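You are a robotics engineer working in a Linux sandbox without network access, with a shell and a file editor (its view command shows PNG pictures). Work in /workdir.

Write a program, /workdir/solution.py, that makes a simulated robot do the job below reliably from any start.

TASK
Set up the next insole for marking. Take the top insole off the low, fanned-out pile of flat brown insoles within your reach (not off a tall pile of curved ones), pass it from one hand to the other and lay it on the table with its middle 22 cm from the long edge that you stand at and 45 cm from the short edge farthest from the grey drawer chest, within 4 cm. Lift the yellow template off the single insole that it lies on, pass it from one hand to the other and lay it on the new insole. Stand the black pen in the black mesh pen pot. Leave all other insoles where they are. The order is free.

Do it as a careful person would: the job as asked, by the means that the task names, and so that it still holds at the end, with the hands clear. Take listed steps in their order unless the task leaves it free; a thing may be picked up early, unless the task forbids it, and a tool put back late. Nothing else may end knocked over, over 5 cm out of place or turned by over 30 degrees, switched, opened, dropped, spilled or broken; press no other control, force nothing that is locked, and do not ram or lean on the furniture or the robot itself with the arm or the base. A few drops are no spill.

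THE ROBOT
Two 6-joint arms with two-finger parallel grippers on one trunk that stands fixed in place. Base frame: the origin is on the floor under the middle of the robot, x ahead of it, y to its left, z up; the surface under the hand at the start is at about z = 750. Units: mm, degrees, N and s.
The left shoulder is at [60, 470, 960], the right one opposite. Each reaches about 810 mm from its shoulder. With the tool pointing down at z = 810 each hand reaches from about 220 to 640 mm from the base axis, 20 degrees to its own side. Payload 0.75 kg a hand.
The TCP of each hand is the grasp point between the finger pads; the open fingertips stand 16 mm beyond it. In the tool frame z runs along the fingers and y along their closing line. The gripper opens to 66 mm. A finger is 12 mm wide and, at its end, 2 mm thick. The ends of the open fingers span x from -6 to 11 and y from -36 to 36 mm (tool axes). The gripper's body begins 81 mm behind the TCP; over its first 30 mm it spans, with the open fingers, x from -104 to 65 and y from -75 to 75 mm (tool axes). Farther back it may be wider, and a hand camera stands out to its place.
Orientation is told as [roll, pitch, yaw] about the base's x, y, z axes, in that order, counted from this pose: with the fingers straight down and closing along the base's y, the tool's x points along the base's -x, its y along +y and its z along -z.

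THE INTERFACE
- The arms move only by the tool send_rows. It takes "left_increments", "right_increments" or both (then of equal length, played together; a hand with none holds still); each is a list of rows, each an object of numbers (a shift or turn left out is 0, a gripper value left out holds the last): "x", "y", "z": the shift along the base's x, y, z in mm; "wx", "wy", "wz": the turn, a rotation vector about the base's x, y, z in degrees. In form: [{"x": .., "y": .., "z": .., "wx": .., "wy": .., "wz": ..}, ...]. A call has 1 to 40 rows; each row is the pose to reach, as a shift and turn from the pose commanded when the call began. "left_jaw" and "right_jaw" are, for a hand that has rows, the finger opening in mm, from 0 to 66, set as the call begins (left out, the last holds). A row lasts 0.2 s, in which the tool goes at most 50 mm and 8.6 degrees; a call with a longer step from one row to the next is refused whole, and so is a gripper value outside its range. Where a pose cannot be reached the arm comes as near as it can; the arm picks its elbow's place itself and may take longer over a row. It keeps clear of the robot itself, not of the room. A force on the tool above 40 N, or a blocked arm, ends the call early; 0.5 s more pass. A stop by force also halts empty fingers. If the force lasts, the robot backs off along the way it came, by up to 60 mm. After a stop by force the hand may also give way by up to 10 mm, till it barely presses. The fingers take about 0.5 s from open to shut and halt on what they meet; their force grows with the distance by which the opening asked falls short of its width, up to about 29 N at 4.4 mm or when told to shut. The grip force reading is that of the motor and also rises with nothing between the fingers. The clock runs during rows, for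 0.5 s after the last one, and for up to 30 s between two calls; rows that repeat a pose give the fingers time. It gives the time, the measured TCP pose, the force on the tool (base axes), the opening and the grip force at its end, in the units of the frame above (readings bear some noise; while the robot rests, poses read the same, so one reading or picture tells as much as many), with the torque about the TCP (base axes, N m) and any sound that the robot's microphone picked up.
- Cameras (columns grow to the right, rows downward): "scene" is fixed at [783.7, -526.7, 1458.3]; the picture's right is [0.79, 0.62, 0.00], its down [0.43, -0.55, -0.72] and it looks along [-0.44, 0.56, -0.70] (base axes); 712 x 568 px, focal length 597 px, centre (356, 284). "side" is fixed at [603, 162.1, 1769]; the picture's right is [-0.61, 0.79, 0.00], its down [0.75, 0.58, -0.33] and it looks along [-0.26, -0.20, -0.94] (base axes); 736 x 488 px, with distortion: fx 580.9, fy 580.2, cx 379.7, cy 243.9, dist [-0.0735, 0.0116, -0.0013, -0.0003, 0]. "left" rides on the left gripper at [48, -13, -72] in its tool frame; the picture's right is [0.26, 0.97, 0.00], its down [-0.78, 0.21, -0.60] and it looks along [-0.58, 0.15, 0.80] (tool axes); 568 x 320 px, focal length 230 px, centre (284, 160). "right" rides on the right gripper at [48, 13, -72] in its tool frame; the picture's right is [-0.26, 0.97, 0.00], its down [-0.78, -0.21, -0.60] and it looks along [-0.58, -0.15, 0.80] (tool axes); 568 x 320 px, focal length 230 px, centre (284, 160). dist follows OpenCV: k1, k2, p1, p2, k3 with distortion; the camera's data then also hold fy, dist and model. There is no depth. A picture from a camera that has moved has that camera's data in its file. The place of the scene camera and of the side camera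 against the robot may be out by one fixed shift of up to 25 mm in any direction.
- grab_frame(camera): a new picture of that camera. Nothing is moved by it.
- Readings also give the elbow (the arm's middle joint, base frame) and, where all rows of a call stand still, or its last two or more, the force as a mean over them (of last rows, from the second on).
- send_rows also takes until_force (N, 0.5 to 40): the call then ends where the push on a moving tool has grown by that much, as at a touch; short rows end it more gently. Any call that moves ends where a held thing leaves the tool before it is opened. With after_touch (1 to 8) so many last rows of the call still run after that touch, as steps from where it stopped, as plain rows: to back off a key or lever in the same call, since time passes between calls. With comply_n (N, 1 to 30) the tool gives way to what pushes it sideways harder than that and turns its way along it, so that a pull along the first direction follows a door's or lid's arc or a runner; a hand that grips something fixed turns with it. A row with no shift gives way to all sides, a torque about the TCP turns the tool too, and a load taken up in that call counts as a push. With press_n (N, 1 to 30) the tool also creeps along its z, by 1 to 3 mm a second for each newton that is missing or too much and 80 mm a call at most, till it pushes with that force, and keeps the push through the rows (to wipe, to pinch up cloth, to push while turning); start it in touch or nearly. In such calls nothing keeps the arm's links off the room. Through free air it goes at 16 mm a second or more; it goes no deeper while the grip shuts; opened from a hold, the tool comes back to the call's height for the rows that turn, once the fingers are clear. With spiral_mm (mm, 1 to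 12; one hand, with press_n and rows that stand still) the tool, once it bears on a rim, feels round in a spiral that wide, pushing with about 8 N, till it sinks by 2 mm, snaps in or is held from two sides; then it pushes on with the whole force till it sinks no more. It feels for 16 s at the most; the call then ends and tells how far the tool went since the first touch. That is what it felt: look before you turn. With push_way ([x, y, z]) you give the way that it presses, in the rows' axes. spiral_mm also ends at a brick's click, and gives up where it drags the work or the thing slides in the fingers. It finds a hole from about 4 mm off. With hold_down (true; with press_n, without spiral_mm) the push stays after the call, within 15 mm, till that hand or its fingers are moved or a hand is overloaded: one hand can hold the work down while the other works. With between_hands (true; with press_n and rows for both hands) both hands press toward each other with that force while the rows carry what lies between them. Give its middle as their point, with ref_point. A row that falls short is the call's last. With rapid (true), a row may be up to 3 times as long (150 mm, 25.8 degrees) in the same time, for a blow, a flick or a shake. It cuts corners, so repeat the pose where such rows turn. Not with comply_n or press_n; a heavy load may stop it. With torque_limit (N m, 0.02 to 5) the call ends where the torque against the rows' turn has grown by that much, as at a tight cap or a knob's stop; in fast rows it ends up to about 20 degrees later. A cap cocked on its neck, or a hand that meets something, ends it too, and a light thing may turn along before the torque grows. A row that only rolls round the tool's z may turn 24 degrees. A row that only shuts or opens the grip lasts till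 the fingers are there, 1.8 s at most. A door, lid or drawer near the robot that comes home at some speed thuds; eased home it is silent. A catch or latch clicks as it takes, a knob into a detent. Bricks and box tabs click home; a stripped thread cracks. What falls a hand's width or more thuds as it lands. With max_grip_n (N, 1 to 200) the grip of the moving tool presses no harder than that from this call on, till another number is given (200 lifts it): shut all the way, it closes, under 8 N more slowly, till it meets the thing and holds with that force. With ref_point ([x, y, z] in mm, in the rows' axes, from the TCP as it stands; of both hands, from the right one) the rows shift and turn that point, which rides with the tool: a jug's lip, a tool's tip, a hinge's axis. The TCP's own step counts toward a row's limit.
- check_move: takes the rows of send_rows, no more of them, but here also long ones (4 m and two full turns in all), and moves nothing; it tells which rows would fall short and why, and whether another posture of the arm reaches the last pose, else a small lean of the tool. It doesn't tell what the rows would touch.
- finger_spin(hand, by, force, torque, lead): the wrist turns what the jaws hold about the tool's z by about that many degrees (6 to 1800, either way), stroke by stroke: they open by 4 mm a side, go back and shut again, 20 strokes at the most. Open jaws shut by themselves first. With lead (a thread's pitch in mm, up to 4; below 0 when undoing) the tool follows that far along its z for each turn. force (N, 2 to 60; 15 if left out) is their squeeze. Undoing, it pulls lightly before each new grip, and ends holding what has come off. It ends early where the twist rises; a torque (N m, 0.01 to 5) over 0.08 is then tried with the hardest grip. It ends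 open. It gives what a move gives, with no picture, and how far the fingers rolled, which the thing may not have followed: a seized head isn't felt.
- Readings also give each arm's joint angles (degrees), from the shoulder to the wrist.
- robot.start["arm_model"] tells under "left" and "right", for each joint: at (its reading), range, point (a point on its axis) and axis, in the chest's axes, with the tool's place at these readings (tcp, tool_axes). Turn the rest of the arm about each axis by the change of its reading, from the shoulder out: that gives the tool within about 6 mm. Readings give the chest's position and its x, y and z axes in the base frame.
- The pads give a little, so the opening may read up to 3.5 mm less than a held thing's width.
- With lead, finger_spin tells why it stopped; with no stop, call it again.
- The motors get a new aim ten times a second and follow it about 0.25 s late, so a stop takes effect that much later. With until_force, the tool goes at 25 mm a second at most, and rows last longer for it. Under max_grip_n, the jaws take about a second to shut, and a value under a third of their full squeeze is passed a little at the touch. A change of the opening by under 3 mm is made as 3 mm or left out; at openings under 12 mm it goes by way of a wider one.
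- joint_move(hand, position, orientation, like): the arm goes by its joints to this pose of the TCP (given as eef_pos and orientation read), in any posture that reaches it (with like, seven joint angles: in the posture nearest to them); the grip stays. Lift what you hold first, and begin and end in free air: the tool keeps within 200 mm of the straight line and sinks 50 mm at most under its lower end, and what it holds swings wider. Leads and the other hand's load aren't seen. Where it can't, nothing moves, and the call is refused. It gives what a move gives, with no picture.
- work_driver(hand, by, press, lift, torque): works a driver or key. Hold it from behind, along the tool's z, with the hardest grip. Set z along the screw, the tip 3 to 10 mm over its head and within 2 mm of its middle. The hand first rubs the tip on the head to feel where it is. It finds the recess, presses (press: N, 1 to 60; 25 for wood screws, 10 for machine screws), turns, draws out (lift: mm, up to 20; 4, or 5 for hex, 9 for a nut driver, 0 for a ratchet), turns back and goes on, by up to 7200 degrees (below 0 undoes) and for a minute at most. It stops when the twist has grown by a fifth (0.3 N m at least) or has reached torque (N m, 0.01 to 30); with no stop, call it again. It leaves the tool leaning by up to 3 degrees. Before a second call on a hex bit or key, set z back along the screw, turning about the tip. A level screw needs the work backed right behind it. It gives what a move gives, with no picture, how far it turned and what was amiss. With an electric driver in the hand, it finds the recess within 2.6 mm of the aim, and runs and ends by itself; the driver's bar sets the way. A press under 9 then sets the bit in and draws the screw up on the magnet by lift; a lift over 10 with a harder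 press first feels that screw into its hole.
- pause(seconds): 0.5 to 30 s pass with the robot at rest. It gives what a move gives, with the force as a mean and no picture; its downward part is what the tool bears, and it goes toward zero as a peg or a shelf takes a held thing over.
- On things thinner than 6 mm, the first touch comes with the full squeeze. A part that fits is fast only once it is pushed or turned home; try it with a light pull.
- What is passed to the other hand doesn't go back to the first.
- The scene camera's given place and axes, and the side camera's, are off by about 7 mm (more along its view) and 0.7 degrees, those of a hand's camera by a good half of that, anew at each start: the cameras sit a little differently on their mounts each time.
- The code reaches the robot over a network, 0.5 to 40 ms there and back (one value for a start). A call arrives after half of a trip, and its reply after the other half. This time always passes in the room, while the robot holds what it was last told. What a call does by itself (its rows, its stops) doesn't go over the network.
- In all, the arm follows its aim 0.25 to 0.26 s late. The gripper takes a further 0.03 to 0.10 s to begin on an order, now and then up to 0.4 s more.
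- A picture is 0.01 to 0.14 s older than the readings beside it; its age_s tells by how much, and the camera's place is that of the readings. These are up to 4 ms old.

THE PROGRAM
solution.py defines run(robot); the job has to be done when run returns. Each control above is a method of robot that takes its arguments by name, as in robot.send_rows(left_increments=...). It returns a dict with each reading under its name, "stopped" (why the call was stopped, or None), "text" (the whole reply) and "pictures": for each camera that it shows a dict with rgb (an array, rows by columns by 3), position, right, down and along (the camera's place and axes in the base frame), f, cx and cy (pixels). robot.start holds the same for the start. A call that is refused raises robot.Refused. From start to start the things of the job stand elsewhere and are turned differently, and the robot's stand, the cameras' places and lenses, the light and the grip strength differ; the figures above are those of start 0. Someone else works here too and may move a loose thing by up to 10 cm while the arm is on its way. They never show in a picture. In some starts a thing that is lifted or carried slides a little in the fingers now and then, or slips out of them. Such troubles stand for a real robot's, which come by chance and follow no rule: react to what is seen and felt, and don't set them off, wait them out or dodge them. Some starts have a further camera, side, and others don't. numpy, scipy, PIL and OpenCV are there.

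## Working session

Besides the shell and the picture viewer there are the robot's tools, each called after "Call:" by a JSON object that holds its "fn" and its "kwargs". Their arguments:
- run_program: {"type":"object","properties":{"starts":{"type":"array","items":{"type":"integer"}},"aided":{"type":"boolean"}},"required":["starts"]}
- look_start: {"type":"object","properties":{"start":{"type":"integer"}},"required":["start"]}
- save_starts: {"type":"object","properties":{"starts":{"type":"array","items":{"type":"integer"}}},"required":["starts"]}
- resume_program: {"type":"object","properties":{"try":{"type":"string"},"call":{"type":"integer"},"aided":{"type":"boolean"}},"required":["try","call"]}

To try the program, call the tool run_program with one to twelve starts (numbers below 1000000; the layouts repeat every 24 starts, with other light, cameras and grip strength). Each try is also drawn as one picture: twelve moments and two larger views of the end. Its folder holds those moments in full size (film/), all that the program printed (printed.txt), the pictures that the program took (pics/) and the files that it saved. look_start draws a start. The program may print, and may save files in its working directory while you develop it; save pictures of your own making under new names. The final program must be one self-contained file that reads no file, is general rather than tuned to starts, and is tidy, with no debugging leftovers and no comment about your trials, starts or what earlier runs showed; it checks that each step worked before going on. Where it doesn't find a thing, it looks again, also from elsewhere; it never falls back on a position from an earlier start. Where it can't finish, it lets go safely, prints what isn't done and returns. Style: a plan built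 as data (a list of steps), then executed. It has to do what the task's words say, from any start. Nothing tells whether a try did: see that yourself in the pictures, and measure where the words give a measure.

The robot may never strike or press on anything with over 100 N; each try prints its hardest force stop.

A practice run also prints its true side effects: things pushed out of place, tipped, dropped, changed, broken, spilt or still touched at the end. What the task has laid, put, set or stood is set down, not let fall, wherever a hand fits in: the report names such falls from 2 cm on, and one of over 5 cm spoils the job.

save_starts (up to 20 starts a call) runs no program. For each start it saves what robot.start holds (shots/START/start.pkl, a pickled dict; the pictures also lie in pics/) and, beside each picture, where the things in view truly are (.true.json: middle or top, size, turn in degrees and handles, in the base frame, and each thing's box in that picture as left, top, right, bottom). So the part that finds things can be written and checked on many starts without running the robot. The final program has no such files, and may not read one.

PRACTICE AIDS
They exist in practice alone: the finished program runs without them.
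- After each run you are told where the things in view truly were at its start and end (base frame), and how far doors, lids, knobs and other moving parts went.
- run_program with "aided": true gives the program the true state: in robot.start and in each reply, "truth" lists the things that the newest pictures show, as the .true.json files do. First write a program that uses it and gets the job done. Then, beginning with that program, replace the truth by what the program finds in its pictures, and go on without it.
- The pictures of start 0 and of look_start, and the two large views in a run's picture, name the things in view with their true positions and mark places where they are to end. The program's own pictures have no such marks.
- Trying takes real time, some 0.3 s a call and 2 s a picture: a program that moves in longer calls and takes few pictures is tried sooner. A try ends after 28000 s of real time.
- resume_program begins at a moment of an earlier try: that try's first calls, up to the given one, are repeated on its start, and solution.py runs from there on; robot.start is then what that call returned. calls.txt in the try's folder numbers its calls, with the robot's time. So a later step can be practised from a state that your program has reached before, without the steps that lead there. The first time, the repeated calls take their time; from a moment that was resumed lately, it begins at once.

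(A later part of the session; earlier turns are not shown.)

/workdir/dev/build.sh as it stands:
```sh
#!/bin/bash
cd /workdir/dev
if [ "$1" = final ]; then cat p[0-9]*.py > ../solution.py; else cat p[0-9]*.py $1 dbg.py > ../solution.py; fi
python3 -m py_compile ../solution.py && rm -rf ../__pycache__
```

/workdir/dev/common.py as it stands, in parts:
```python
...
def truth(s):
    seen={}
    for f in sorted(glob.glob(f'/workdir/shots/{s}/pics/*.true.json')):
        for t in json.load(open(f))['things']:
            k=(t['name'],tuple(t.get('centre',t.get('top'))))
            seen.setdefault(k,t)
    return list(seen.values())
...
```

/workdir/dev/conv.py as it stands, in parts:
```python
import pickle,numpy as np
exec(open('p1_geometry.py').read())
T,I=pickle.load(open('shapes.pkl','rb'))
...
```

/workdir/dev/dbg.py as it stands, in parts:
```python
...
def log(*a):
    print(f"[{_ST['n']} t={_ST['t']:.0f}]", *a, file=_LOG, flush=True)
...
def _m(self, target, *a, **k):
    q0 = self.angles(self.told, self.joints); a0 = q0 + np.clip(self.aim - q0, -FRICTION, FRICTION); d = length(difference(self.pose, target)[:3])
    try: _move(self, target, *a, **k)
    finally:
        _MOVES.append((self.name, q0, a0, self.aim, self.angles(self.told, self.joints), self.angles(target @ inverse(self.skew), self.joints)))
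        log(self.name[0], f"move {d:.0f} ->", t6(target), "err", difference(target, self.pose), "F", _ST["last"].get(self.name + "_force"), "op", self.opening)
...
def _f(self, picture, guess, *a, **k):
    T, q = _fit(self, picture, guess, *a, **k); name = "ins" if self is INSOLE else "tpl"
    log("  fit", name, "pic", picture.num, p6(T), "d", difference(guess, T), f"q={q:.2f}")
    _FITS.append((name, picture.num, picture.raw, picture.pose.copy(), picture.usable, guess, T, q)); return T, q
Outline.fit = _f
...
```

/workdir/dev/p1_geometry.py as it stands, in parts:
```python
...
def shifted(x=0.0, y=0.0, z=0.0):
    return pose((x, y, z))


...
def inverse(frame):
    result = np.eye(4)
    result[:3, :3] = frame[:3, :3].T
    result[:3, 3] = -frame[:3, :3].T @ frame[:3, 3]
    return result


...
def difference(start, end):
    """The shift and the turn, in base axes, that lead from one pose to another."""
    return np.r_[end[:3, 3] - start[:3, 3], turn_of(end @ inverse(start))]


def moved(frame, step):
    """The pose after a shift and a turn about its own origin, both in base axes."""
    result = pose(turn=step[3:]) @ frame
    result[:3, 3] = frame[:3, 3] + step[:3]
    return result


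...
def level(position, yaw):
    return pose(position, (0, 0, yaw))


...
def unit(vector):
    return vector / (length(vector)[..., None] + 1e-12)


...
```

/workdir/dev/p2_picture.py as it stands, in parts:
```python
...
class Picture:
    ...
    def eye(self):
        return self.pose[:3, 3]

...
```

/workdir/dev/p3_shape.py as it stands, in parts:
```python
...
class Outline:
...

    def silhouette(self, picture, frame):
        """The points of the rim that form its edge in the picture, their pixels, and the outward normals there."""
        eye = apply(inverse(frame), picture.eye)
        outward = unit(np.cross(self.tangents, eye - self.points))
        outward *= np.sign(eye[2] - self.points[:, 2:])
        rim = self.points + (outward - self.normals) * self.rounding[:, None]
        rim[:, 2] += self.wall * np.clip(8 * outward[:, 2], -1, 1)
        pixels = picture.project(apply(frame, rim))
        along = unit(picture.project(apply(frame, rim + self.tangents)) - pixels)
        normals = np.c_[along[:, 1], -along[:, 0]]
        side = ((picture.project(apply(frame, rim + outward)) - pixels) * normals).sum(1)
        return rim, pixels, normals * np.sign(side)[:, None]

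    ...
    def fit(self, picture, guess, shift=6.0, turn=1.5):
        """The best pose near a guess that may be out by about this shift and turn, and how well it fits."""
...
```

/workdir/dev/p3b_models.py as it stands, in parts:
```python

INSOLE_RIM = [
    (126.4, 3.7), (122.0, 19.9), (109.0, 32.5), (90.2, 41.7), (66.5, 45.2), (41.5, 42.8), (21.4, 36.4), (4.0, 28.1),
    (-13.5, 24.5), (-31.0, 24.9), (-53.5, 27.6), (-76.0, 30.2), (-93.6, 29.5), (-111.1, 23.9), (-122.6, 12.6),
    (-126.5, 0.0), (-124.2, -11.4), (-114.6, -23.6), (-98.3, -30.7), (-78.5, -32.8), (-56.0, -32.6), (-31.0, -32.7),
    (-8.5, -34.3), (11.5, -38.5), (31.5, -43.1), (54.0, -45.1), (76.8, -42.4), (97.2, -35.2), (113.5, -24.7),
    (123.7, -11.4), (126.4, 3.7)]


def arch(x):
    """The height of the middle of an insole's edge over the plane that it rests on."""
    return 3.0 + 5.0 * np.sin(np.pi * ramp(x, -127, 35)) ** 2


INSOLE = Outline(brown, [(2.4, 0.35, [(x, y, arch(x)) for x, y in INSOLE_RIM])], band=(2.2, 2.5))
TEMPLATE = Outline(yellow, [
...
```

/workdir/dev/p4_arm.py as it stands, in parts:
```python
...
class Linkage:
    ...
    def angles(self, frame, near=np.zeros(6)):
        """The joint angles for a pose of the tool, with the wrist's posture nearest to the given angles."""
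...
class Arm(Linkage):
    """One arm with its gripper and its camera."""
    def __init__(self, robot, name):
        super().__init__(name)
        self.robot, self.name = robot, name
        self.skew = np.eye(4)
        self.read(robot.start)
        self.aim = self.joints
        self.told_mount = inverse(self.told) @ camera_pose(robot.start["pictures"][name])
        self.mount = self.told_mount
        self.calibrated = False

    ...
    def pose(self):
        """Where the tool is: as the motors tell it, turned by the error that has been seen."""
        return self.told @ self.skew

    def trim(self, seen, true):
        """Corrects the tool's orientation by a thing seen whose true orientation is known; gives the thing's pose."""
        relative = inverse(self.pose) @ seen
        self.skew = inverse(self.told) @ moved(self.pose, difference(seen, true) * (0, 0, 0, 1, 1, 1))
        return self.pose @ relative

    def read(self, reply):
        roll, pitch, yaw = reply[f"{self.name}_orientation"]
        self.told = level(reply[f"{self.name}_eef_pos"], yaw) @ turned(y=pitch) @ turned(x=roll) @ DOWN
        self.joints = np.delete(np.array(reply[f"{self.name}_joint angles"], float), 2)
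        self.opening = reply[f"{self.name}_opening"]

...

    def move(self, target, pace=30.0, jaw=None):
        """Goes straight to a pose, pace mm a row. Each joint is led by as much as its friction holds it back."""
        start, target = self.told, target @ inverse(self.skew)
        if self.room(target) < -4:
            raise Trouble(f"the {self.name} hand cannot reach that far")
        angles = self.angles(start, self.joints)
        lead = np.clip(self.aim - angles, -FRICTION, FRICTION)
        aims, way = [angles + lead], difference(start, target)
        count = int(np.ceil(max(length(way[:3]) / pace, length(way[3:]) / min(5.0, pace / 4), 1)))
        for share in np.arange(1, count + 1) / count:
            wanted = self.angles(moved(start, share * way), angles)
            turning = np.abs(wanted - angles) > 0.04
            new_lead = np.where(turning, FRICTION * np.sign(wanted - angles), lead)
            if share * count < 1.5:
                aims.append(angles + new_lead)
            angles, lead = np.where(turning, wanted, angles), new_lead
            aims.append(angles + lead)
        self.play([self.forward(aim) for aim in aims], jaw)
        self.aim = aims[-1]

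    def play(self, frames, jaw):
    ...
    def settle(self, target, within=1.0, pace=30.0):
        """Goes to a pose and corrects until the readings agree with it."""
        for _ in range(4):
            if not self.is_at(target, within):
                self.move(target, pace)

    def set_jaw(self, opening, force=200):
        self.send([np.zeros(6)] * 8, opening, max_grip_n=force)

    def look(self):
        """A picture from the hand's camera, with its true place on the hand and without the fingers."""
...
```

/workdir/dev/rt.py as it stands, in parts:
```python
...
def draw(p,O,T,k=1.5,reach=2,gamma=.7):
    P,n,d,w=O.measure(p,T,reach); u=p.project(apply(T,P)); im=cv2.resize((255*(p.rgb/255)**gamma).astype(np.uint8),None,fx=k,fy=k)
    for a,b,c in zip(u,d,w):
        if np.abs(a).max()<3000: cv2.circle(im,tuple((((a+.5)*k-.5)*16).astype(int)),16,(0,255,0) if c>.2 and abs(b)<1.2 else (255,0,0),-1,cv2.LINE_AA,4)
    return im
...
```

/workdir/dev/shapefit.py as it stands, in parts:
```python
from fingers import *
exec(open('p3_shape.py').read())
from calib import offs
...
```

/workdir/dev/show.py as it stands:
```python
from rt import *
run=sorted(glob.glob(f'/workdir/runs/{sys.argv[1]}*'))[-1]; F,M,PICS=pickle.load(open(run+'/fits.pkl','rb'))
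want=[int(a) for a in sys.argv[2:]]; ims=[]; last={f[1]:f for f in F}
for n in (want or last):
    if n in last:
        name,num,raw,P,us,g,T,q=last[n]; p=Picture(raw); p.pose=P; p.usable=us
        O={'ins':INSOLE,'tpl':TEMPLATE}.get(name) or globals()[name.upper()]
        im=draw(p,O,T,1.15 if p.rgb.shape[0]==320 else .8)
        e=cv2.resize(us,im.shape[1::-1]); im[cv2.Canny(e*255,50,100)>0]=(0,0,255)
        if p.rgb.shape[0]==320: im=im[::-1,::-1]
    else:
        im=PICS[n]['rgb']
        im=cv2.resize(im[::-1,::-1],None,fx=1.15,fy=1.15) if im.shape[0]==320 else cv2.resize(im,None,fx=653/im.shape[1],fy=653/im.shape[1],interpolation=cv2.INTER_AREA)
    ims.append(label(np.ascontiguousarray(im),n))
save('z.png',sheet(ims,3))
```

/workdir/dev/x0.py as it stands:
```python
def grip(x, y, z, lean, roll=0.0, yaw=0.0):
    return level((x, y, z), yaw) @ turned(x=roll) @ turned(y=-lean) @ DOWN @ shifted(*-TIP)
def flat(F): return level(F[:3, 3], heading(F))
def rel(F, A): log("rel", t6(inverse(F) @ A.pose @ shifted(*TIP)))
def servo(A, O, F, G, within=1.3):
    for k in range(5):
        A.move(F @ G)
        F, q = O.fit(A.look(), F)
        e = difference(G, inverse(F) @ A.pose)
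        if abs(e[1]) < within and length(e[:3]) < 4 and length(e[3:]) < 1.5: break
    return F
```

View /workdir/start0/pics/000_scene.png

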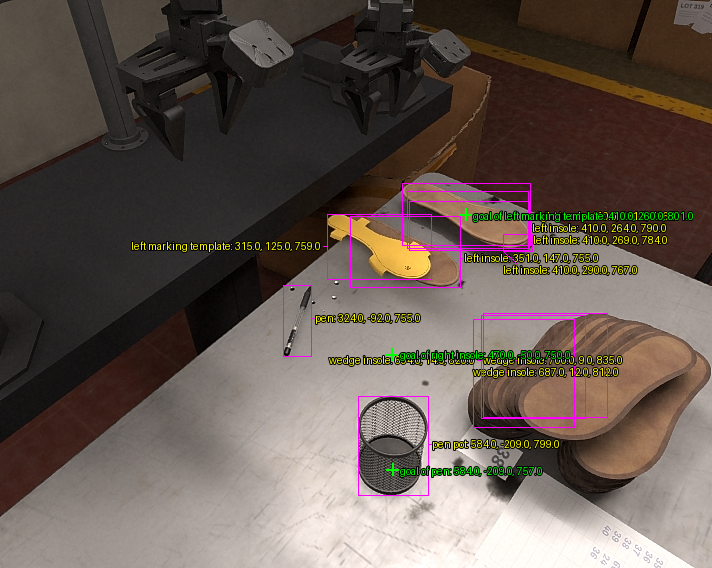

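View /workdir/start0/pics/000_side.png

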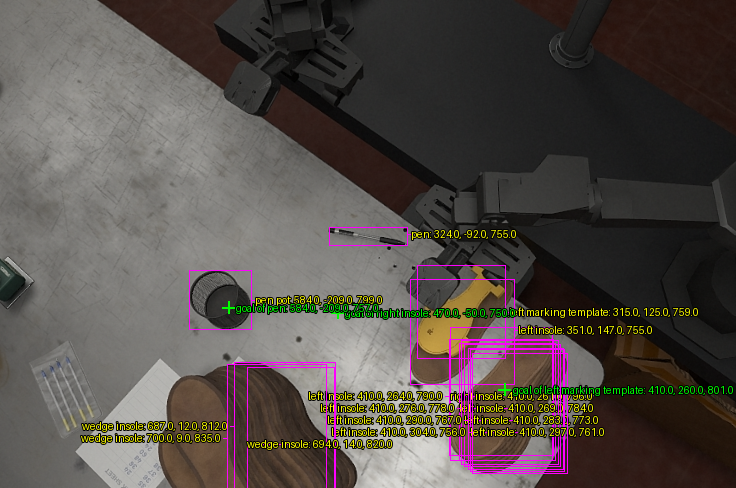

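```bash
cd /workdir; ls runs; ls runs/012*; cat runs/012*/log.txt | head -60; python3 - <<'E'
import sys; sys.path.insert(0,'dev')
from common import *
for t in truth(0): print({k:v for k,v in t.items() if k!='box'})
E
```

```text
003_start6
004_start2
005_start1
005_start16
005_start19
005_start7
006_start2
007_start1
007_start2
008_start1
009_start1
010_start13
010_start2
011_start13
012_start2
012_start22
runs/012_start2:
calls.txt
film
film.png
fits.pkl
log.txt
pics
printed.txt
solution.py

runs/012_start22:
calls.txt
film
film.png
fits.pkl
log.txt
pics
printed.txt
solution.py
[1 t=3] r move 195 -> [ 304.5 -330.   966.     0.    -0.     0. ] err [-3.6 -1.4  1.1  0.1 -0.  -0.1] F [12.4, 8.2, 3.2] op 66.0
[2 t=5] l move 183 -> [364.5 201.  976.    0.   -0.    0. ] err [-2.7  2.4 -8.   0.4  0.8  0.4] F [6.2, -5.4, 5.4] op 66.0
[3 t=5]   truth r(410,261,796 y0 t0)
[3 t=5] cal True [ 0.3 -1.7  4.6  0.  -0.  -0. ]
[4 t=7] l move 76 -> [314.5 261.  956.    0.   -0.    0. ] err [-2.2  2.9  2.  -0.2  0.2 -0.1] F [11.0, -9.7, 1.3] op 66.0
[5 t=7]   fit ins pic 5 [389.8 257.1 785.9  -2.4   5.3   4.9] d [-20.2  -3.9  -4.1  -2.4   5.3   4.9] q=0.98
[6 t=9] l move 114 -> [361.5 257.7 855.5   1.8   5.1   4.9] err [-0.5  2.2  2.5 -0.4 -0.3  0.4] F [-11.1, 6.4, 2.2] op 66.0
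[7 t=9]   fit ins pic 7 [407.9 263.9 795.7  -1.2  -0.8   5.7] d [ 2.7 -0.8  2.2 -1.2 -0.9  0.9] q=0.89
[8 t=11] l move 32 -> [363.9 256.9 826.2   0.5   4.3   5.7] err [-2.5  1.7 -1.2  0.2  0.2  0.3] F [4.0, -0.8, 5.5] op 66.0
[9 t=11]   fit ins pic 9 [407.7 265.8 795.9  -1.4  -1.    6.1] d [-0.2  1.9  0.3 -0.1 -0.2  0.4] q=0.84
[10 t=13] l move 16 -> [363.9 258.3 809.3   0.4   4.1   6.1] err [-2.3  2.6 -0.3 -0.   0.3  0.4] F [1.4, -2.9, 10.9] op 66.0
[11 t=13]   truth r(410,261,792 y0 t0)
[11 t=13]   fit ins pic 11 [408.5 266.5 792.5   0.1  -1.2   6.5] d [ 0.8  0.6 -3.4  1.5 -0.1  0.4] q=0.84
[11 t=13] rel [-52.9  -0.6   1.9   0.6   5.5   0. ]
[12 t=15] l jaw 0 -> 40.9 27.8 moved [ 0.9  0.1 -0.7 -0.4 -0.2 -0. ]
[13 t=17] l move 25 -> [362.5 260.5 833.2  -0.    4.2   6.5] err [-2.3  2.1 -4.5  0.2  0.4 -0.3] F [0.9, -0.5, -9.7] op 40.5
[14 t=17]   truth r(409,263,811 y-2 t0)
[15 t=20] l move 259 -> [394.    5.3 836.7   0.2   5.4   0. ] err [ 0.2  1.7 -6.5  0.6  0.2  0.4] F [-21.2, 26.6, -1.0] op 39.0
[16 t=20]   truth r(443,2,810 y-2 t1)
[17 t=22] l move 49 -> [394.    5.3 781.7   0.2   5.4   0. ] err [-2.2  3.6 -6.4  0.7  0.5  0.2] F [12.9, -13.8, 8.8] op 39.0
[18 t=23] l move 13 -> [394.    5.3 762.7   0.2   5.4   0. ] err [ 0.7 -0.8 12.3 -0.7 -0.3  0.1] F [-13.5, 17.7, 19.2] op 39.3
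[19 t=26] l jaw 66 -> 65.7 0.1 moved [-0.5 -5.2 -2.5 -1.1 -0.4 -0.3]
[20 t=28] l move 30 -> [394.2  -0.7 802.5  -1.5   4.7  -0.3] err [ -2.6   6.2 -18.3   1.7   0.8  -0. ] F [1.5, -2.5, -6.0] op 66.0
[21 t=28]   truth r(443,-1,756 y-3 t0)
[21 t=28]   fit ins pic 21 [439.5   6.4 758.3  -0.3   0.3   0.4] d [-0.9  7.   1.9  1.4  1.   0.6] q=0.88
[22 t=29] l move 27 -> [374.2   1.2 804.6  -0.3   0.3   0.4] err [-0.7  2.7 -5.   0.6  0.3 -0.2] F [18.4, -24.3, -4.7] op 66.0
[23 t=29]   truth r(442,-1,756 y-3 t0)
[23 t=29]   fit ins pic 23 [437.6   9.3 757.3  -1.8   0.7   1. ] d [-1.8  2.9 -1.  -1.4  0.4  0.6] q=0.83
[24 t=31] l move 38 -> [344.3   9.7 824.   -1.8   5.7   0.9] err [ 0.5  0.3  1.   0.2 -0.4  0.3] F [16.2, -21.4, -4.4] op 66.0
[25 t=31]   fit ins pic 25 [440.3  10.5 758.3  -1.1   1.3   0.9] d [ 2.7  1.3  1.   0.7  0.6 -0.1] q=0.87
[26 t=33] l move 62 -> [337.7  11.3 886.6  -1.1   1.3   0.9] err [ 0.9 -1.7  2.   0.1  0.2 -0.3] F [-0.5, 1.9, -7.7] op 66.0
[27 t=33]   fit ins pic 27 [438.6  10.8 758.   -0.5   1.7   0.4] d [-1.7  0.3 -0.3  0.6  0.4 -0.5] q=0.93
[28 t=36] l move 93 -> [384.2  78.3 845.   -1.1   1.5 -39.6] err [ 0.3 -0.8  8.4 -1.   1.8  0.2] F [2.6, -3.9, 3.3] op 66.0
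[29 t=36]   fit ins pic 29 [446.8   2.8 764.2  -4.3   1.2   0.6] d [ 8.2 -8.   6.2 -3.8 -0.5  0.2] q=0.84
[30 t=40] l move 70 -> [447.3  83.1 824.3  -4.4  -2.4 -89.3] err [ 4.4  0.6  2.2 -1.1  1.2  0.2] F [-17.5, 17.3, 1.2] op 66.0
[31 t=40]   fit ins pic 31 [442.4  -0.6 771.9  -6.5   3.2   0.8] d [-4.3 -3.4  7.7 -2.1  2.   0.1] q=0.89
[32 t=42] l move 69 -> [384.7  63.2 824.9 -15.4 -10.4 -88.3] err [ 1.9  2.4 -4.8  0.4  0.4  0.1] F [15.6, -15.5, -4.8] op 66.0
[33 t=42]   fit ins pic 33 [446.9   3.4 762.4  -7.2   4.    2.4] d [ 4.4  3.9 -9.5 -0.7  0.9  1.6] q=0.95
[34 t=44] l move 113 -> [497.5  70.3 807.6 -17.2 -10.7 -96.4] err [ 3.1  0.8  2.3 -0.6 -0.1  0.1] F [-20.6, 15.1, 1.6] op 66.0
[35 t=44]   fit ins pic 35 [443.9  -8.2 772.4 -10.    3.8   0.4] d [ -3.  -11.6  10.   -2.9  -0.4  -1.9] q=0.90
[36 t=48] l move 154 -> [354.9  21.9 830.4 -13.4 -22.3 -12. ] err [ 2.5  3.3 -2.5  2.8 -0.3  0.3] F [11.5, -16.8, -5.4] op 66.0
[37 t=48]   fit ins pic 37 [443.9  -6.6 771.9 -10.    3.9   0.3] d [ 0.   1.5 -0.5 -0.   0.1 -0.1] q=0.03
[39 t=50] l move 80 -> [357.5  24.8 908.6 -10.6 -22.4 -12.2] err [ 2.6 -4.   0.4  0.2  0.1 -0.2] F [-0.4, 0.4, -8.3] op 66.0
[40 t=53] l move 249 -> [364.5 261.  976.    0.   -0.    0. ] err [-0.1 -5.4 14.  -1.1 -0.5  0.4] F [9.2, -6.7, -0.2] op 66.0
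[40 t=53] r move 320 -> [360.2 -17.1 948.4 -10.    3.9   0.3] err [ -59.3 -314.3   18.7   10.1   -3.9   -0.4] F [2.3, 1.8, -0.6] op 66.0
[1 t=3] r move 192 -> [ 304.5 -330.   966.     0.    -0.     0. ] err [-0.6  0.7  3.2  0.   0.1 -0.1] F [11.8, 7.9, 2.8] op 65.9
[2 t=5] l move 172 -> [364.5 201.  976.    0.   -0.    0. ] err [ 0.1  2.4 -1.7  0.3  0.5  0.1] F [13.0, -13.8, 2.9] op 65.9
[3 t=5]   truth r(410,261,796 y0 t0)
[3 t=5] cal True [ 0.3  1.7  2.8  0.  -0.  -0.1]
[4 t=7] l move 78 -> [314.5 261.  956.    0.   -0.    0. ] err [ 0.7  2.8  2.5 -0.3 -0.1  0.1] F [12.6, -11.2, 2.1] op 65.9
[5 t=7]   fit ins pic 5 [405.8 257.4 792.5  -0.7   2.   -1. ] d [-4.2 -3.6  2.5 -0.7  2.  -1. ] q=0.97
[6 t=9] l move 114 -> [367.5 256.7 857.9   2.    5.   -0.9] err [-2.7  0.2  3.9 -0.8 -0.3  0.5] F [-12.2, 7.9, 1.9] op 65.9
[7 t=9]   fit ins pic 7 [409.9 258.9 794.2   0.5  -0.9  -1.1] d [-1.8 -0.3 -1.7  0.5 -0.9 -0.1] q=0.88
[8 t=10] l move 37 -> [365.3 256.2 824.5   2.5   4.1  -0.9] err [-1.8 -1.4 -0.9 -0.2 -0.2 -0.3] F [3.8, -1.7, 6.5] op 65.9
[9 t=10]   fit ins pic 9 [409.2 258.6 794.2   1.4  -1.   -1.2] d [-0.7 -0.3  0.   0.9 -0.1 -0.1] q=0.84
[10 t=13] l move 17 -> [364.8 255.9 807.4   3.4   4.   -1. ] err [ 1.6 -1.5  2.1 -0.4 -0.6  0.2] F [-11.1, 5.8, 14.1] op 65.9
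[11 t=13]   truth r(410,261,791 y0 t0)
[11 t=13]   fit ins pic 11 [408.7 258.7 788.7   0.8  -0.9  -1.2] d [-0.5  0.2 -5.5 -0.6  0.1  0. ] q=0.76
[11 t=13] rel [-48.   -4.2   6.2   2.2   4.3   0.4]
[12 t=16] l jaw 0 -> 0.0 22.7 moved [ 0.9 -3.4 -1.  -0.3 -0.2 -0.6]
{'name': 'right insole', 'centre': [410.0, 261.0, 796.0], 'size': [254.0, 92.0, 11.0], 'yaw': 0.0, 'tilt': 0, 'foot_top_z': [790.0, 801.0]}
{'name': 'table marking spot', 'top': [500.0, -20.0, 750.0], 'size': [480.0, 220.0], 'yaw': -90.0}
{'name': 'left marking template', 'centre': [315.0, 125.0, 759.0], 'size': [231.0, 108.0, 13.0], 'yaw': -5.0, 'tilt': 3, 'foot_top_z': [748.0, 771.0]}
{'name': 'pen', 'centre': [324.0, -92.0, 755.0], 'size': [150.0, 10.0, 10.0], 'yaw': -63.0, 'tilt': 0, 'foot_top_z': [750.0, 761.0]}
{'name': 'pen pot', 'centre': [584.0, -209.0, 799.0], 'size': [80.0, 80.0, 98.0], 'yaw': -66.0, 'tilt': 0, 'foot_top_z': [750.0, 848.0]}
{'name': 'left insole', 'centre': [351.0, 147.0, 755.0], 'size': [254.0, 92.0, 11.0], 'yaw': -3.0, 'tilt': 1, 'foot_top_z': [747.0, 763.0]}
{'name': 'left insole', 'centre': [410.0, 264.0, 790.0], 'size': [254.0, 92.0, 11.0], 'yaw': 0.0, 'tilt': 0, 'foot_top_z': [784.0, 796.0]}
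{'name': 'left insole', 'centre': [410.0, 269.0, 784.0], 'size': [254.0, 92.0, 11.0], 'yaw': 0.0, 'tilt': 0, 'foot_top_z': [779.0, 790.0]}
{'name': 'left insole', 'centre': [410.0, 276.0, 778.0], 'size': [254.0, 92.0, 11.0], 'yaw': 0.0, 'tilt': 0, 'foot_top_z': [773.0, 784.0]}
{'name': 'left insole', 'centre': [410.0, 283.0, 773.0], 'size': [254.0, 92.0, 11.0], 'yaw': 0.0, 'tilt': 0, 'foot_top_z': [767.0, 778.0]}
{'name': 'left insole', 'centre': [410.0, 290.0, 767.0], 'size': [254.0, 92.0, 11.0], 'yaw': 0.0, 'tilt': 0, 'foot_top_z': [761.0, 773.0]}
{'name': 'left insole', 'centre': [410.0, 297.0, 761.0], 'size': [254.0, 92.0, 11.0], 'yaw': 0.0, 'tilt': 0, 'foot_top_z': [756.0, 767.0]}
{'name': 'left insole', 'centre': [410.0, 304.0, 756.0], 'size': [254.0, 92.0, 11.0], 'yaw': 0.0, 'tilt': 0, 'foot_top_z': [750.0, 761.0]}
{'name': 'wedge insole', 'centre': [687.0, 12.0, 812.0], 'size': [262.0, 92.0, 19.0], 'yaw': -102.0, 'tilt': 1, 'foot_top_z': [802.0, 823.0]}
{'name': 'wedge insole', 'centre': [700.0, 9.0, 835.0], 'size': [262.0, 92.0, 19.0], 'yaw': -103.0, 'tilt': 1, 'foot_top_z': [824.0, 846.0]}
{'name': 'wedge insole', 'centre': [694.0, 14.0, 820.0], 'size': [262.0, 92.0, 19.0], 'yaw': -101.0, 'tilt': 1, 'foot_top_z': [809.0, 830.0]}
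```

```bash
cd /workdir/dev; python3 - <<'E'
import re
s=open('p3b_models.py').read()
a=s.index('INSOLE_RIM = ['); b=s.index('def arch')
s=s[:a]+'''INSOLE_RIM = [
    (127.0, 3.7), (122.4, 20.1), (109.2, 32.8), (90.5, 42.8), (66.5, 46.3), (41.4, 43.5), (21.6, 35.9), (3.8, 28.8),
    (-13.6, 25.2), (-31.0, 25.2), (-53.5, 27.9), (-76.0, 30.1), (-93.6, 29.5), (-111.0, 23.7), (-121.9, 12.2),
    (-125.2, -0.1), (-123.2, -10.9), (-114.4, -23.3), (-98.4, -31.0), (-78.5, -33.3), (-56.0, -32.9), (-31.0, -33.0),
    (-8.6, -34.7), (11.4, -38.9), (31.4, -43.6), (54.0, -45.8), (77.0, -43.4), (97.6, -36.1), (113.4, -24.6),
    (122.7, -10.9), (127.0, 3.7)]


'''+s[b:]
s=s.replace('[(2.4, 0.35, [(x, y, arch(x)) for x, y in INSOLE_RIM])], band=(2.2, 2.5)','[(2.2, 0.67, [(x, y, arch(x)) for x, y in INSOLE_RIM])], band=(3.3, 2.7)')
open('p3b_models.py','w').write(s)

s=open('p3_shape.py').read()
s=s.replace('''    def silhouette(self''','''    def scaled(self, factors):
        """The outline of the same thing, squashed or stretched along its axes."""
        other = copy.copy(self)
        other.points, other.tangents = self.points * factors, unit(self.tangents * factors)
        other.normals = unit(np.cross(other.tangents, (0, 0, 1)))
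        return other

    def silhouette(self''')
open('p3_shape.py','w').write(s)
s=open('p1_geometry.py').read()
s='import copy\n\n'+s
open('p1_geometry.py','w').write(s)

s=open('p4_arm.py').read()
s=s.replace('''        self.skew = np.eye(4)
''','''        self.skew = np.zeros(6)
        self.pressing = False
''')
s=s.replace("return self.told @ self.skew","return moved(self.told, self.skew)")
s=s.replace("self.skew = inverse(self.told) @ moved(self.pose, difference(seen, true) * (0, 0, 0, 1, 1, 1))","self.skew = difference(self.told, moved(self.pose, difference(seen, true) * (0, 0, 0, 1, 1, 1)))")
s=s.replace('''    def move(self, target, pace=30.0, jaw=None):''','''    def move(self, target, pace=30.0, jaw=None, press=False):''')
s=s.replace("start, target = self.told, target @ inverse(self.skew)","start, target = self.told, moved(target, -self.skew)")
s=s.replace('''        aims, way = [angles + lead], difference(start, target)
''','''        aims, way = [self.aim if self.pressing else angles + lead], difference(start, target)
''')
s=s.replace("        self.aim = aims[-1]\n","        self.aim, self.pressing = aims[-1], press\n")
s=s.replace("                self.aim = self.joints\n","                self.aim, self.pressing = self.joints, False\n")
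open('p4_arm.py','w').write(s)
s=open('dbg.py').read()
s=s.replace("self.angles(target @ inverse(self.skew), self.joints)","self.angles(moved(target, -self.skew), self.joints)")
s=s.replace('''name = "ins" if self is INSOLE else "tpl"''','''name = "ins" if self.colour is brown else "tpl"''')
s=s.replace("picture.usable, guess, T, q))","picture.usable, guess, T, q, self.points))")
open('dbg.py','w').write(s)
s=open('show.py').read()
s=s.replace("name,num,raw,P,us,g,T,q=last[n]","name,num,raw,P,us,g,T,q=last[n][:8]")
s=s.replace("        im=draw(","        if len(last[n])>8 and name in('ins','tpl'): O=O.scaled(np.ptp(last[n][8],axis=0)/np.ptp(O.points,axis=0))\n        im=draw(")
open('show.py','w').write(s)
E
cat x1.py; cat calib.py | head -40; sed -n 1,40p ../runs/012_start2/calls.txt | cut -c1-200; ls ../runs/012_start2/pics | head -30
```

```text
def grip(x, y, z, lean, roll=0.0, yaw=0.0):
    return level((x, y, z), yaw) @ turned(x=roll) @ turned(y=-lean) @ DOWN @ shifted(*-TIP)

def run(robot):
    L, R = Arm(robot, "left"), Arm(robot, "right")
    tr = _ST["truth"]; _ST["watch"] = ("right insole",)
    c = np.array(tr["right insole"]["centre"]); F = shifted(c[0], c[1], 790)
    goal = c[:2] + (60, -311)
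    R.move(grip(300, -330, 950, 0))
    L.move(grip(c[0] - 50, c[1] - 60, 960, 0))
    L.look(); log("cal", L.calibrated, difference(L.told_mount, L.mount))
    L.move(F @ grip(-90, 0, 150, 0))
    F, q = INSOLE.fit(L.look(), F, (10, 10, 10, 3, 3, 5), (20, 12, 8, 5, 3, 3, 3, 2, 2))
    G = grip(-14, -4.7, 0.5, -10, 2, 2)
    L.move(F @ shifted(z=45) @ G)
    F, q = INSOLE.fit(L.look(), F, (4, 4, 4, 1, 1, 2))
    for k in range(3):
        L.settle(F @ shifted(z=17) @ G)
        F, q = INSOLE.fit(L.look(), F, (4, 4, 4, 1, 1, 2))
        if L.is_at(F @ shifted(z=17) @ G, 1.5): break
    L.move(F @ shifted(z=-2) @ G, 5)
    F2, q = INSOLE.fit(L.look(), F, (4, 4, 4, 1, 1, 2)); log("rel", t6(inverse(F2) @ L.pose @ shifted(*TIP)))
    L.set_jaw(0)
    held = inverse(L.pose) @ F
    L.move(shifted(z=25) @ L.pose, 8)
    F, q = INSOLE.fit(L.look(), L.pose @ held, (4, 4, 4, 3, 3, 3)); held = inverse(L.pose) @ F; log("rel", t6(inverse(held) @ shifted(*TIP)))
    robot.grab_frame(camera="scene")
    H = level((goal[0] - 50, goal[1] + 50, 800), 25)
    L.move(level((H[0, 3], H[1, 3], 830), 25) @ inverse(held))
    L.settle(H @ inverse(held), 3)
    F, q = INSOLE.fit(L.look(), L.pose @ held, (4, 4, 4, 3, 3, 3)); held = inverse(L.pose) @ F; log("rel", t6(inverse(held) @ shifted(*TIP)))
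    G = grip(-54, -2.5, 1.0, 45, 0, -2)
    R.move(shifted(-40, -60, 60) @ F @ G @ shifted(z=-90))
    R.look(); log("cal", R.calibrated, difference(R.told_mount, R.mount))
    R.move(F @ shifted(z=20) @ G @ shifted(z=-80))
    F, q = INSOLE.fit(R.look(), F, (12, 12, 12, 4, 4, 5), (25, 20, 12, 8, 5, 3, 3, 3, 2, 2))
    for k in range(3):
        R.settle(F @ G @ shifted(z=-25))
        F, q = INSOLE.fit(R.look(), F, (4, 4, 4, 1, 1, 2))
        if R.is_at(F @ G @ shifted(z=-25), 1.5): break
    R.settle(F @ G, 2, 6)
    F, q = INSOLE.fit(R.look(), F, (4, 4, 4, 1, 1, 2)); log("rel", t6(inverse(F) @ R.pose @ shifted(*TIP)))
    robot.grab_frame(camera="scene")
    R.set_jaw(0); L.set_jaw(66); held = inverse(R.pose) @ F
    L.move(F @ shifted(5, 0, 25) @ inverse(F) @ L.pose, 6)
    L.move(shifted(10, 60, 80) @ L.pose)
    L.move(grip(c[0] - 50, c[1], 960, 0))
    F, q = INSOLE.fit(R.look(), R.pose @ held, (4, 4, 4, 3, 3, 3)); held = inverse(R.pose) @ F; log("rel", t6(inverse(held) @ shifted(*TIP)))
    R.settle(level((*goal, 775), 15) @ inverse(held), 2)
    robot.grab_frame(camera="scene")
    R.move(level((*goal, 747), 15) @ inverse(held), 5)
    F, q = INSOLE.fit(R.look(), R.pose @ held, (4, 4, 4, 3, 3, 3))
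    R.set_jaw(66)
    R.move(R.pose @ shifted(z=-30), 6)
    R.move(shifted(z=60) @ R.pose)
    F, q = INSOLE.fit(R.look(), F, (4, 4, 4, 3, 3, 3))
    robot.grab_frame(camera="scene")
from common import *
from scipy.optimize import least_squares
from scipy.spatial.transform import Rotation as Rot
X0,X1,Y0,Y1,RES=200,900,-520,460,1.5
def offs(s):
    t=[t for t in truth(s) if t['name']=='right insole'][0]['centre']; return np.array([t[0]-410,t[1]-261,0.])
def getcam(s,c):
    p=dict(load(s)['pictures'][c]); p['position']=p['position']-offs(s)
    A=np.array([p['right'],p['down'],p['along']]); u,_,v=np.linalg.svd(A); A=u@v
    p['right'],p['down'],p['along']=A
    return p
def moved(p,v):
    q=dict(p); R=Rot.from_rotvec(np.radians(v[3:])).as_matrix(); q['position']=p['position']+v[:3]
    for k in('right','down','along'): q[k]=R@p[k]
    return q
def prep(p):
    o=ortho(p,X0,X1,Y0,Y1,750,RES).astype(np.float32)
    g=o.mean(2); b=cv2.GaussianBlur(o,(0,0),1.5)
    sat=(b.max(2)-b.min(2))/(b.max(2)+8)
    tab=((sat<0.17)&(cv2.medianBlur(g.astype(np.uint8),21)>85)).astype(np.uint8)
    tab=cv2.erode(cv2.morphologyEx(tab,cv2.MORPH_CLOSE,np.ones((9,9))),np.ones((13,13))).astype(np.float32)
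    tab*=cv2.erode((g>0).astype(np.uint8),np.ones((15,15)))
    l=np.log(g+10); m=cv2.GaussianBlur(l*tab,(0,0),6)/(cv2.GaussianBlur(tab,(0,0),6)+1e-4)
    h=np.clip(cv2.GaussianBlur(l,(0,0),0.8)-m,-.25,.25)*tab
    return h,tab
def matches(h,tab,ref,rt,S):
    out=[];W=22
    for i in range(W+S,h.shape[0]-W-S,20):
        for j in range(W+S,h.shape[1]-W-S,20):
            if tab[i-W:i+W,j-W:j+W].mean()<.6 or rt[i-W:i+W,j-W:j+W].mean()<.6: continue
            r=cv2.matchTemplate(h[i-W-S:i+W+S,j-W-S:j+W+S],ref[i-W:i+W,j-W:j+W],cv2.TM_CCOEFF_NORMED)
            a,b=np.unravel_index(r.argmax(),r.shape)
            if r[a,b]<.45 or min(a,b)==0 or max(a,b)==2*S: continue
            da=.5*(r[a-1,b]-r[a+1,b])/(r[a-1,b]-2*r[a,b]+r[a+1,b]); db=.5*(r[a,b-1]-r[a,b+1])/(r[a,b-1]-2*r[a,b]+r[a,b+1])
            out.append((X1-i*RES,Y1-j*RES,X1-(i+a-S+da)*RES,Y1-(j+b-S+db)*RES))
    return np.array(out)
def fit(p,M):
    z=np.full((len(M),1),750.); uv=proj(p,np.hstack([M[:,2:],z])); Xw=np.hstack([M[:,:2],z])
    v=np.zeros(6); v[:2]=np.median(M[:,:2]-M[:,2:],0)
    for fs in (2,.4):
1 2.6 s send_rows
2 5.1 s send_rows
3 5.1 s grab_frame
4 6.8 s send_rows
5 6.8 s grab_frame
6 9.0 s send_rows
7 9.0 s grab_frame
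8 10.7 s send_rows
9 10.7 s grab_frame
10 12.8 s send_rows
11 12.8 s grab_frame
12 15.3 s send_rows
13 17.3 s send_rows
14 17.3 s grab_frame
15 20.2 s send_rows
16 20.2 s grab_frame
17 21.7 s send_rows
18 23.4 s send_rows
19 25.8 s send_rows
20 27.7 s send_rows
21 27.7 s grab_frame
22 29.4 s send_rows
23 29.4 s grab_frame
24 31.1 s send_rows
25 31.1 s grab_frame
26 33.0 s send_rows
27 33.0 s grab_frame
28 36.1 s send_rows
29 36.1 s grab_frame
30 39.6 s send_rows
31 39.6 s grab_frame
32 41.5 s send_rows
33 41.6 s grab_frame
34 43.7 s send_rows
35 43.7 s grab_frame
36 48.4 s send_rows
37 48.4 s grab_frame
38 48.6 s grab_frame
39 50.3 s send_rows
40 53.3 s send_rows
000_left.json
000_left.png
000_right.json
000_right.png
000_scene.json
000_scene.png
000_side.json
000_side.png
004_left.json
004_left.png
006_left.json
006_left.png
008_left.json
008_left.png
011_left.json
011_left.png
013_left.json
013_left.png
017_left.json
017_left.png
019_left.json
019_left.png
025_left.json
025_left.png
028_left.json
028_left.png
030_left.json
030_left.png
032_left.json
032_left.png
```

```bash
cd /workdir/dev; cat > x6.py <<'E'

def squashed(opening):
    k = min(1.0, opening / 61.5)
    return INSOLE.scaled((k ** -0.11, k, 1))

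def run(robot):
    L, R = Arm(robot, "left"), Arm(robot, "right")
    tr = _ST["truth"]; _ST["watch"] = ("right insole",)
    c = np.array(tr["right insole"]["centre"]); F = shifted(c[0], c[1], 790)
    goal = c[:2] + (60, -311)
    R.move(grip(300, -330, 950, 0))
    L.move(grip(c[0] - 50, c[1] - 60, 960, 0))
    L.look(); log("cal", L.calibrated, difference(L.told_mount, L.mount))
    L.move(F @ grip(-100, 0, 150, 0))
    F, q = INSOLE.fit(L.look(), F, 15, 4); F = L.trim(F, flat(F))
    L.move(F @ grip(-50, -6, 50, -5, 10))
    F, q = INSOLE.fit(L.look(), F)
    F = servo(L, INSOLE, F, grip(-50, -6, 22, -5, 10), 1.5)
    L.move(F @ grip(-50, -6, 8, -5, 10), 6)
    F, q = INSOLE.fit(L.look(), F); rel(F, L)
    L.move(F @ grip(-50, -1, 8, -5, 10), 4)
    F, q = INSOLE.fit(L.look(), F); rel(F, L)
    L.move(F @ grip(-50, -1.5, 1.5, -5, 3), 5, press=True)
    F, q = INSOLE.fit(L.look(), F); rel(F, L)
    L.set_jaw(52); L.look()
    L.set_jaw(0)
    if L.opening < 30: return
    held = inverse(L.pose) @ F
    L.move(shifted(z=25) @ L.pose, 8)
    O = squashed(L.opening)
    F, q = O.fit(L.look(), L.pose @ held, 4, 3); held = inverse(L.pose) @ F; rel(F, L)
    H = level((goal[0] - 40, goal[1] + 75, 805), 25)
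    L.move(shifted(z=25) @ H @ inverse(held))
    L.settle(H @ inverse(held), 3)
    F, q = O.fit(L.look(), L.pose @ held, 4, 3); held = inverse(L.pose) @ F; rel(F, L)
    G = grip(-98, -1, -3, 45, 0, 0)
    R.move(shifted(-20, -70, 40) @ F @ G @ shifted(z=-90))
    R.look(); log("cal", R.calibrated, difference(R.told_mount, R.mount))
    R.move(F @ shifted(z=10) @ G @ shifted(z=-80))
    F2, q = O.fit(R.look(), F, 15, 4); F = R.trim(F2, F)
    F = servo(R, O, F, G @ shifted(z=-28), 2)
    R.move(F @ G, 8)
    F, q = O.fit(R.look(), F); rel(F, R)
    robot.grab_frame(camera="scene")
    R.set_jaw(0); R.look(); L.set_jaw(66); held = inverse(R.pose) @ F
    R.look()
    L.move(F @ shifted(5, 0, 25) @ inverse(F) @ L.pose, 6)
    L.move(shifted(10, 60, 80) @ L.pose)
    L.move(grip(c[0] - 50, c[1], 960, 0))
    O = squashed(R.opening)
    F, q = O.fit(R.look(), R.pose @ held, 4, 3); held = inverse(R.pose) @ F; rel(F, R)
    R.settle(level((*goal, 775), 15) @ inverse(held), 2)
    robot.grab_frame(camera="scene")
    R.move(level((*goal, 745), 15) @ inverse(held), 5, press=True)
    F, q = O.fit(R.look(), R.pose @ held, 4, 3)
    R.set_jaw(66)
    R.move(R.pose @ shifted(z=-30), 6)
    R.move(shifted(z=60) @ R.pose)
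    F, q = INSOLE.fit(R.look(), F, 8, 3)
    robot.grab_frame(camera="scene")
E
./build.sh "x0.py x6.py"
```

```text
(no output)
```

Call:
{"fn": "run_program", "kwargs": {"starts": [2,22], "aided": true}}

```text
start 2: the program ran to its end; ended at 67 s after 58 calls; force stops 1, the hardest at 61 N; side effects: none; picture: runs/013_start2/film.png
truly, at the start (base frame, mm): right insole middle [410.0, 261.0, 796.0], turned 0.0 degrees; table marking spot top [500.0, -20.0, 750.0], turned -90.0 degrees; left marking template middle [315.0, 125.0, 759.0], turned -5.0 degrees; pen middle [324.0, -92.0, 755.0], turned -63.0 degrees; pen pot middle [554.0, -214.0, 799.0], turned -69.0 degrees; left insole middle [351.0, 147.0, 755.0], turned -3.0 degrees; left insole middle [410.0, 264.0, 790.0], turned 0.0 degrees; left insole middle [410.0, 269.0, 784.0], turned 0.0 degrees; left insole middle [410.0, 276.0, 778.0], turned 0.0 degrees; left insole middle [410.0, 283.0, 773.0], turned 0.0 degrees; left insole middle [410.0, 290.0, 767.0], turned 0.0 degrees; left insole middle [410.0, 297.0, 761.0], turned 0.0 degrees; left insole middle [410.0, 304.0, 756.0], turned 0.0 degrees
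truly, at the end (base frame, mm): right insole middle [478.0, -59.0, 756.0], turned 13.0 degrees; table marking spot top [500.0, -20.0, 750.0], turned -90.0 degrees; left marking template middle [315.0, 125.0, 759.0], turned -5.0 degrees; pen middle [324.0, -92.0, 755.0], turned -63.0 degrees; pen pot middle [554.0, -214.0, 799.0], turned -69.0 degrees; left insole middle [409.0, 268.0, 790.0], turned -2.0 degrees; left insole middle [410.0, 271.0, 784.0], turned 0.0 degrees; left insole middle [410.0, 277.0, 779.0], turned 0.0 degrees; left insole middle [410.0, 284.0, 773.0], turned 0.0 degrees; left insole middle [410.0, 291.0, 767.0], turned 0.0 degrees; left insole middle [410.0, 297.0, 761.0], turned 0.0 degrees; left insole middle [410.0, 304.0, 756.0], turned 0.0 degrees; left insole middle [351.0, 147.0, 755.0], turned -3.0 degrees; wedge insole middle [676.0, 18.0, 790.0], turned -100.0 degrees; paper slip middle [675.0, -110.0, 751.0], its own corners [[638.0, -85.0, 750.0], [638.0, -135.0, 750.0], [712.0, -135.0, 750.0], [712.0, -85.0, 750.0]], 100% lying open; wedge insole middle [672.0, 29.0, 774.0], turned -98.0 degrees
calls 58 pics 24 t 67.0

start 22: the program ran to its end; ended at 28 s after 22 calls; force stops 1, the hardest at 40 N; side effects: insole held is still touched; picture: runs/013_start22/film.png
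truly, at the start (base frame, mm): right insole middle [410.0, 261.0, 796.0], turned 0.0 degrees; table marking spot top [500.0, -20.0, 750.0], turned -90.0 degrees; left marking template middle [315.0, 125.0, 759.0], turned -5.0 degrees; pen middle [324.0, -92.0, 755.0], turned -63.0 degrees; pen pot middle [538.0, -237.0, 799.0], turned -45.0 degrees; left insole middle [351.0, 147.0, 755.0], turned -3.0 degrees; left insole middle [410.0, 264.0, 790.0], turned 0.0 degrees; left insole middle [410.0, 269.0, 784.0], turned 0.0 degrees; left insole middle [410.0, 276.0, 778.0], turned 0.0 degrees; left insole middle [410.0, 283.0, 773.0], turned 0.0 degrees; left insole middle [410.0, 290.0, 767.0], turned 0.0 degrees; left insole middle [410.0, 297.0, 761.0], turned 0.0 degrees; left insole middle [410.0, 304.0, 756.0], turned 0.0 degrees
truly, at the end (base frame, mm): right insole middle [428.0, 40.0, 775.0], turned 32.0 degrees; table marking spot top [500.0, -20.0, 750.0], turned -90.0 degrees; left marking template middle [315.0, 125.0, 759.0], turned -5.0 degrees; pen middle [324.0, -92.0, 755.0], turned -63.0 degrees; pen pot middle [538.0, -237.0, 799.0], turned -45.0 degrees; left insole middle [351.0, 147.0, 755.0], turned -3.0 degrees; left insole middle [410.0, 268.0, 790.0], turned -2.0 degrees; left insole middle [410.0, 270.0, 784.0], turned 0.0 degrees; left insole middle [410.0, 277.0, 779.0], turned 0.0 degrees; left insole middle [410.0, 284.0, 773.0], turned 0.0 degrees; wedge insole middle [669.0, 30.0, 759.0], turned -97.0 degrees; wedge insole middle [672.0, 29.0, 774.0], turned -98.0 degrees; left insole middle [410.0, 291.0, 767.0], turned 0.0 degrees; wedge insole middle [676.0, 18.0, 790.0], turned -100.0 degrees; wedge insole middle [675.0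, 26.0, 767.0], turned -95.0 degrees; wedge insole middle [680.0, 21.0, 782.0], turned -96.0 degrees
TROUBLE the left arm was stopped: stopped in row 4 (left hand): the force on the tool passed its limit at 40 N (the readings are from after the stop); the commanded pose is now the measured one
calls 22 pics 9 t 27.9
```

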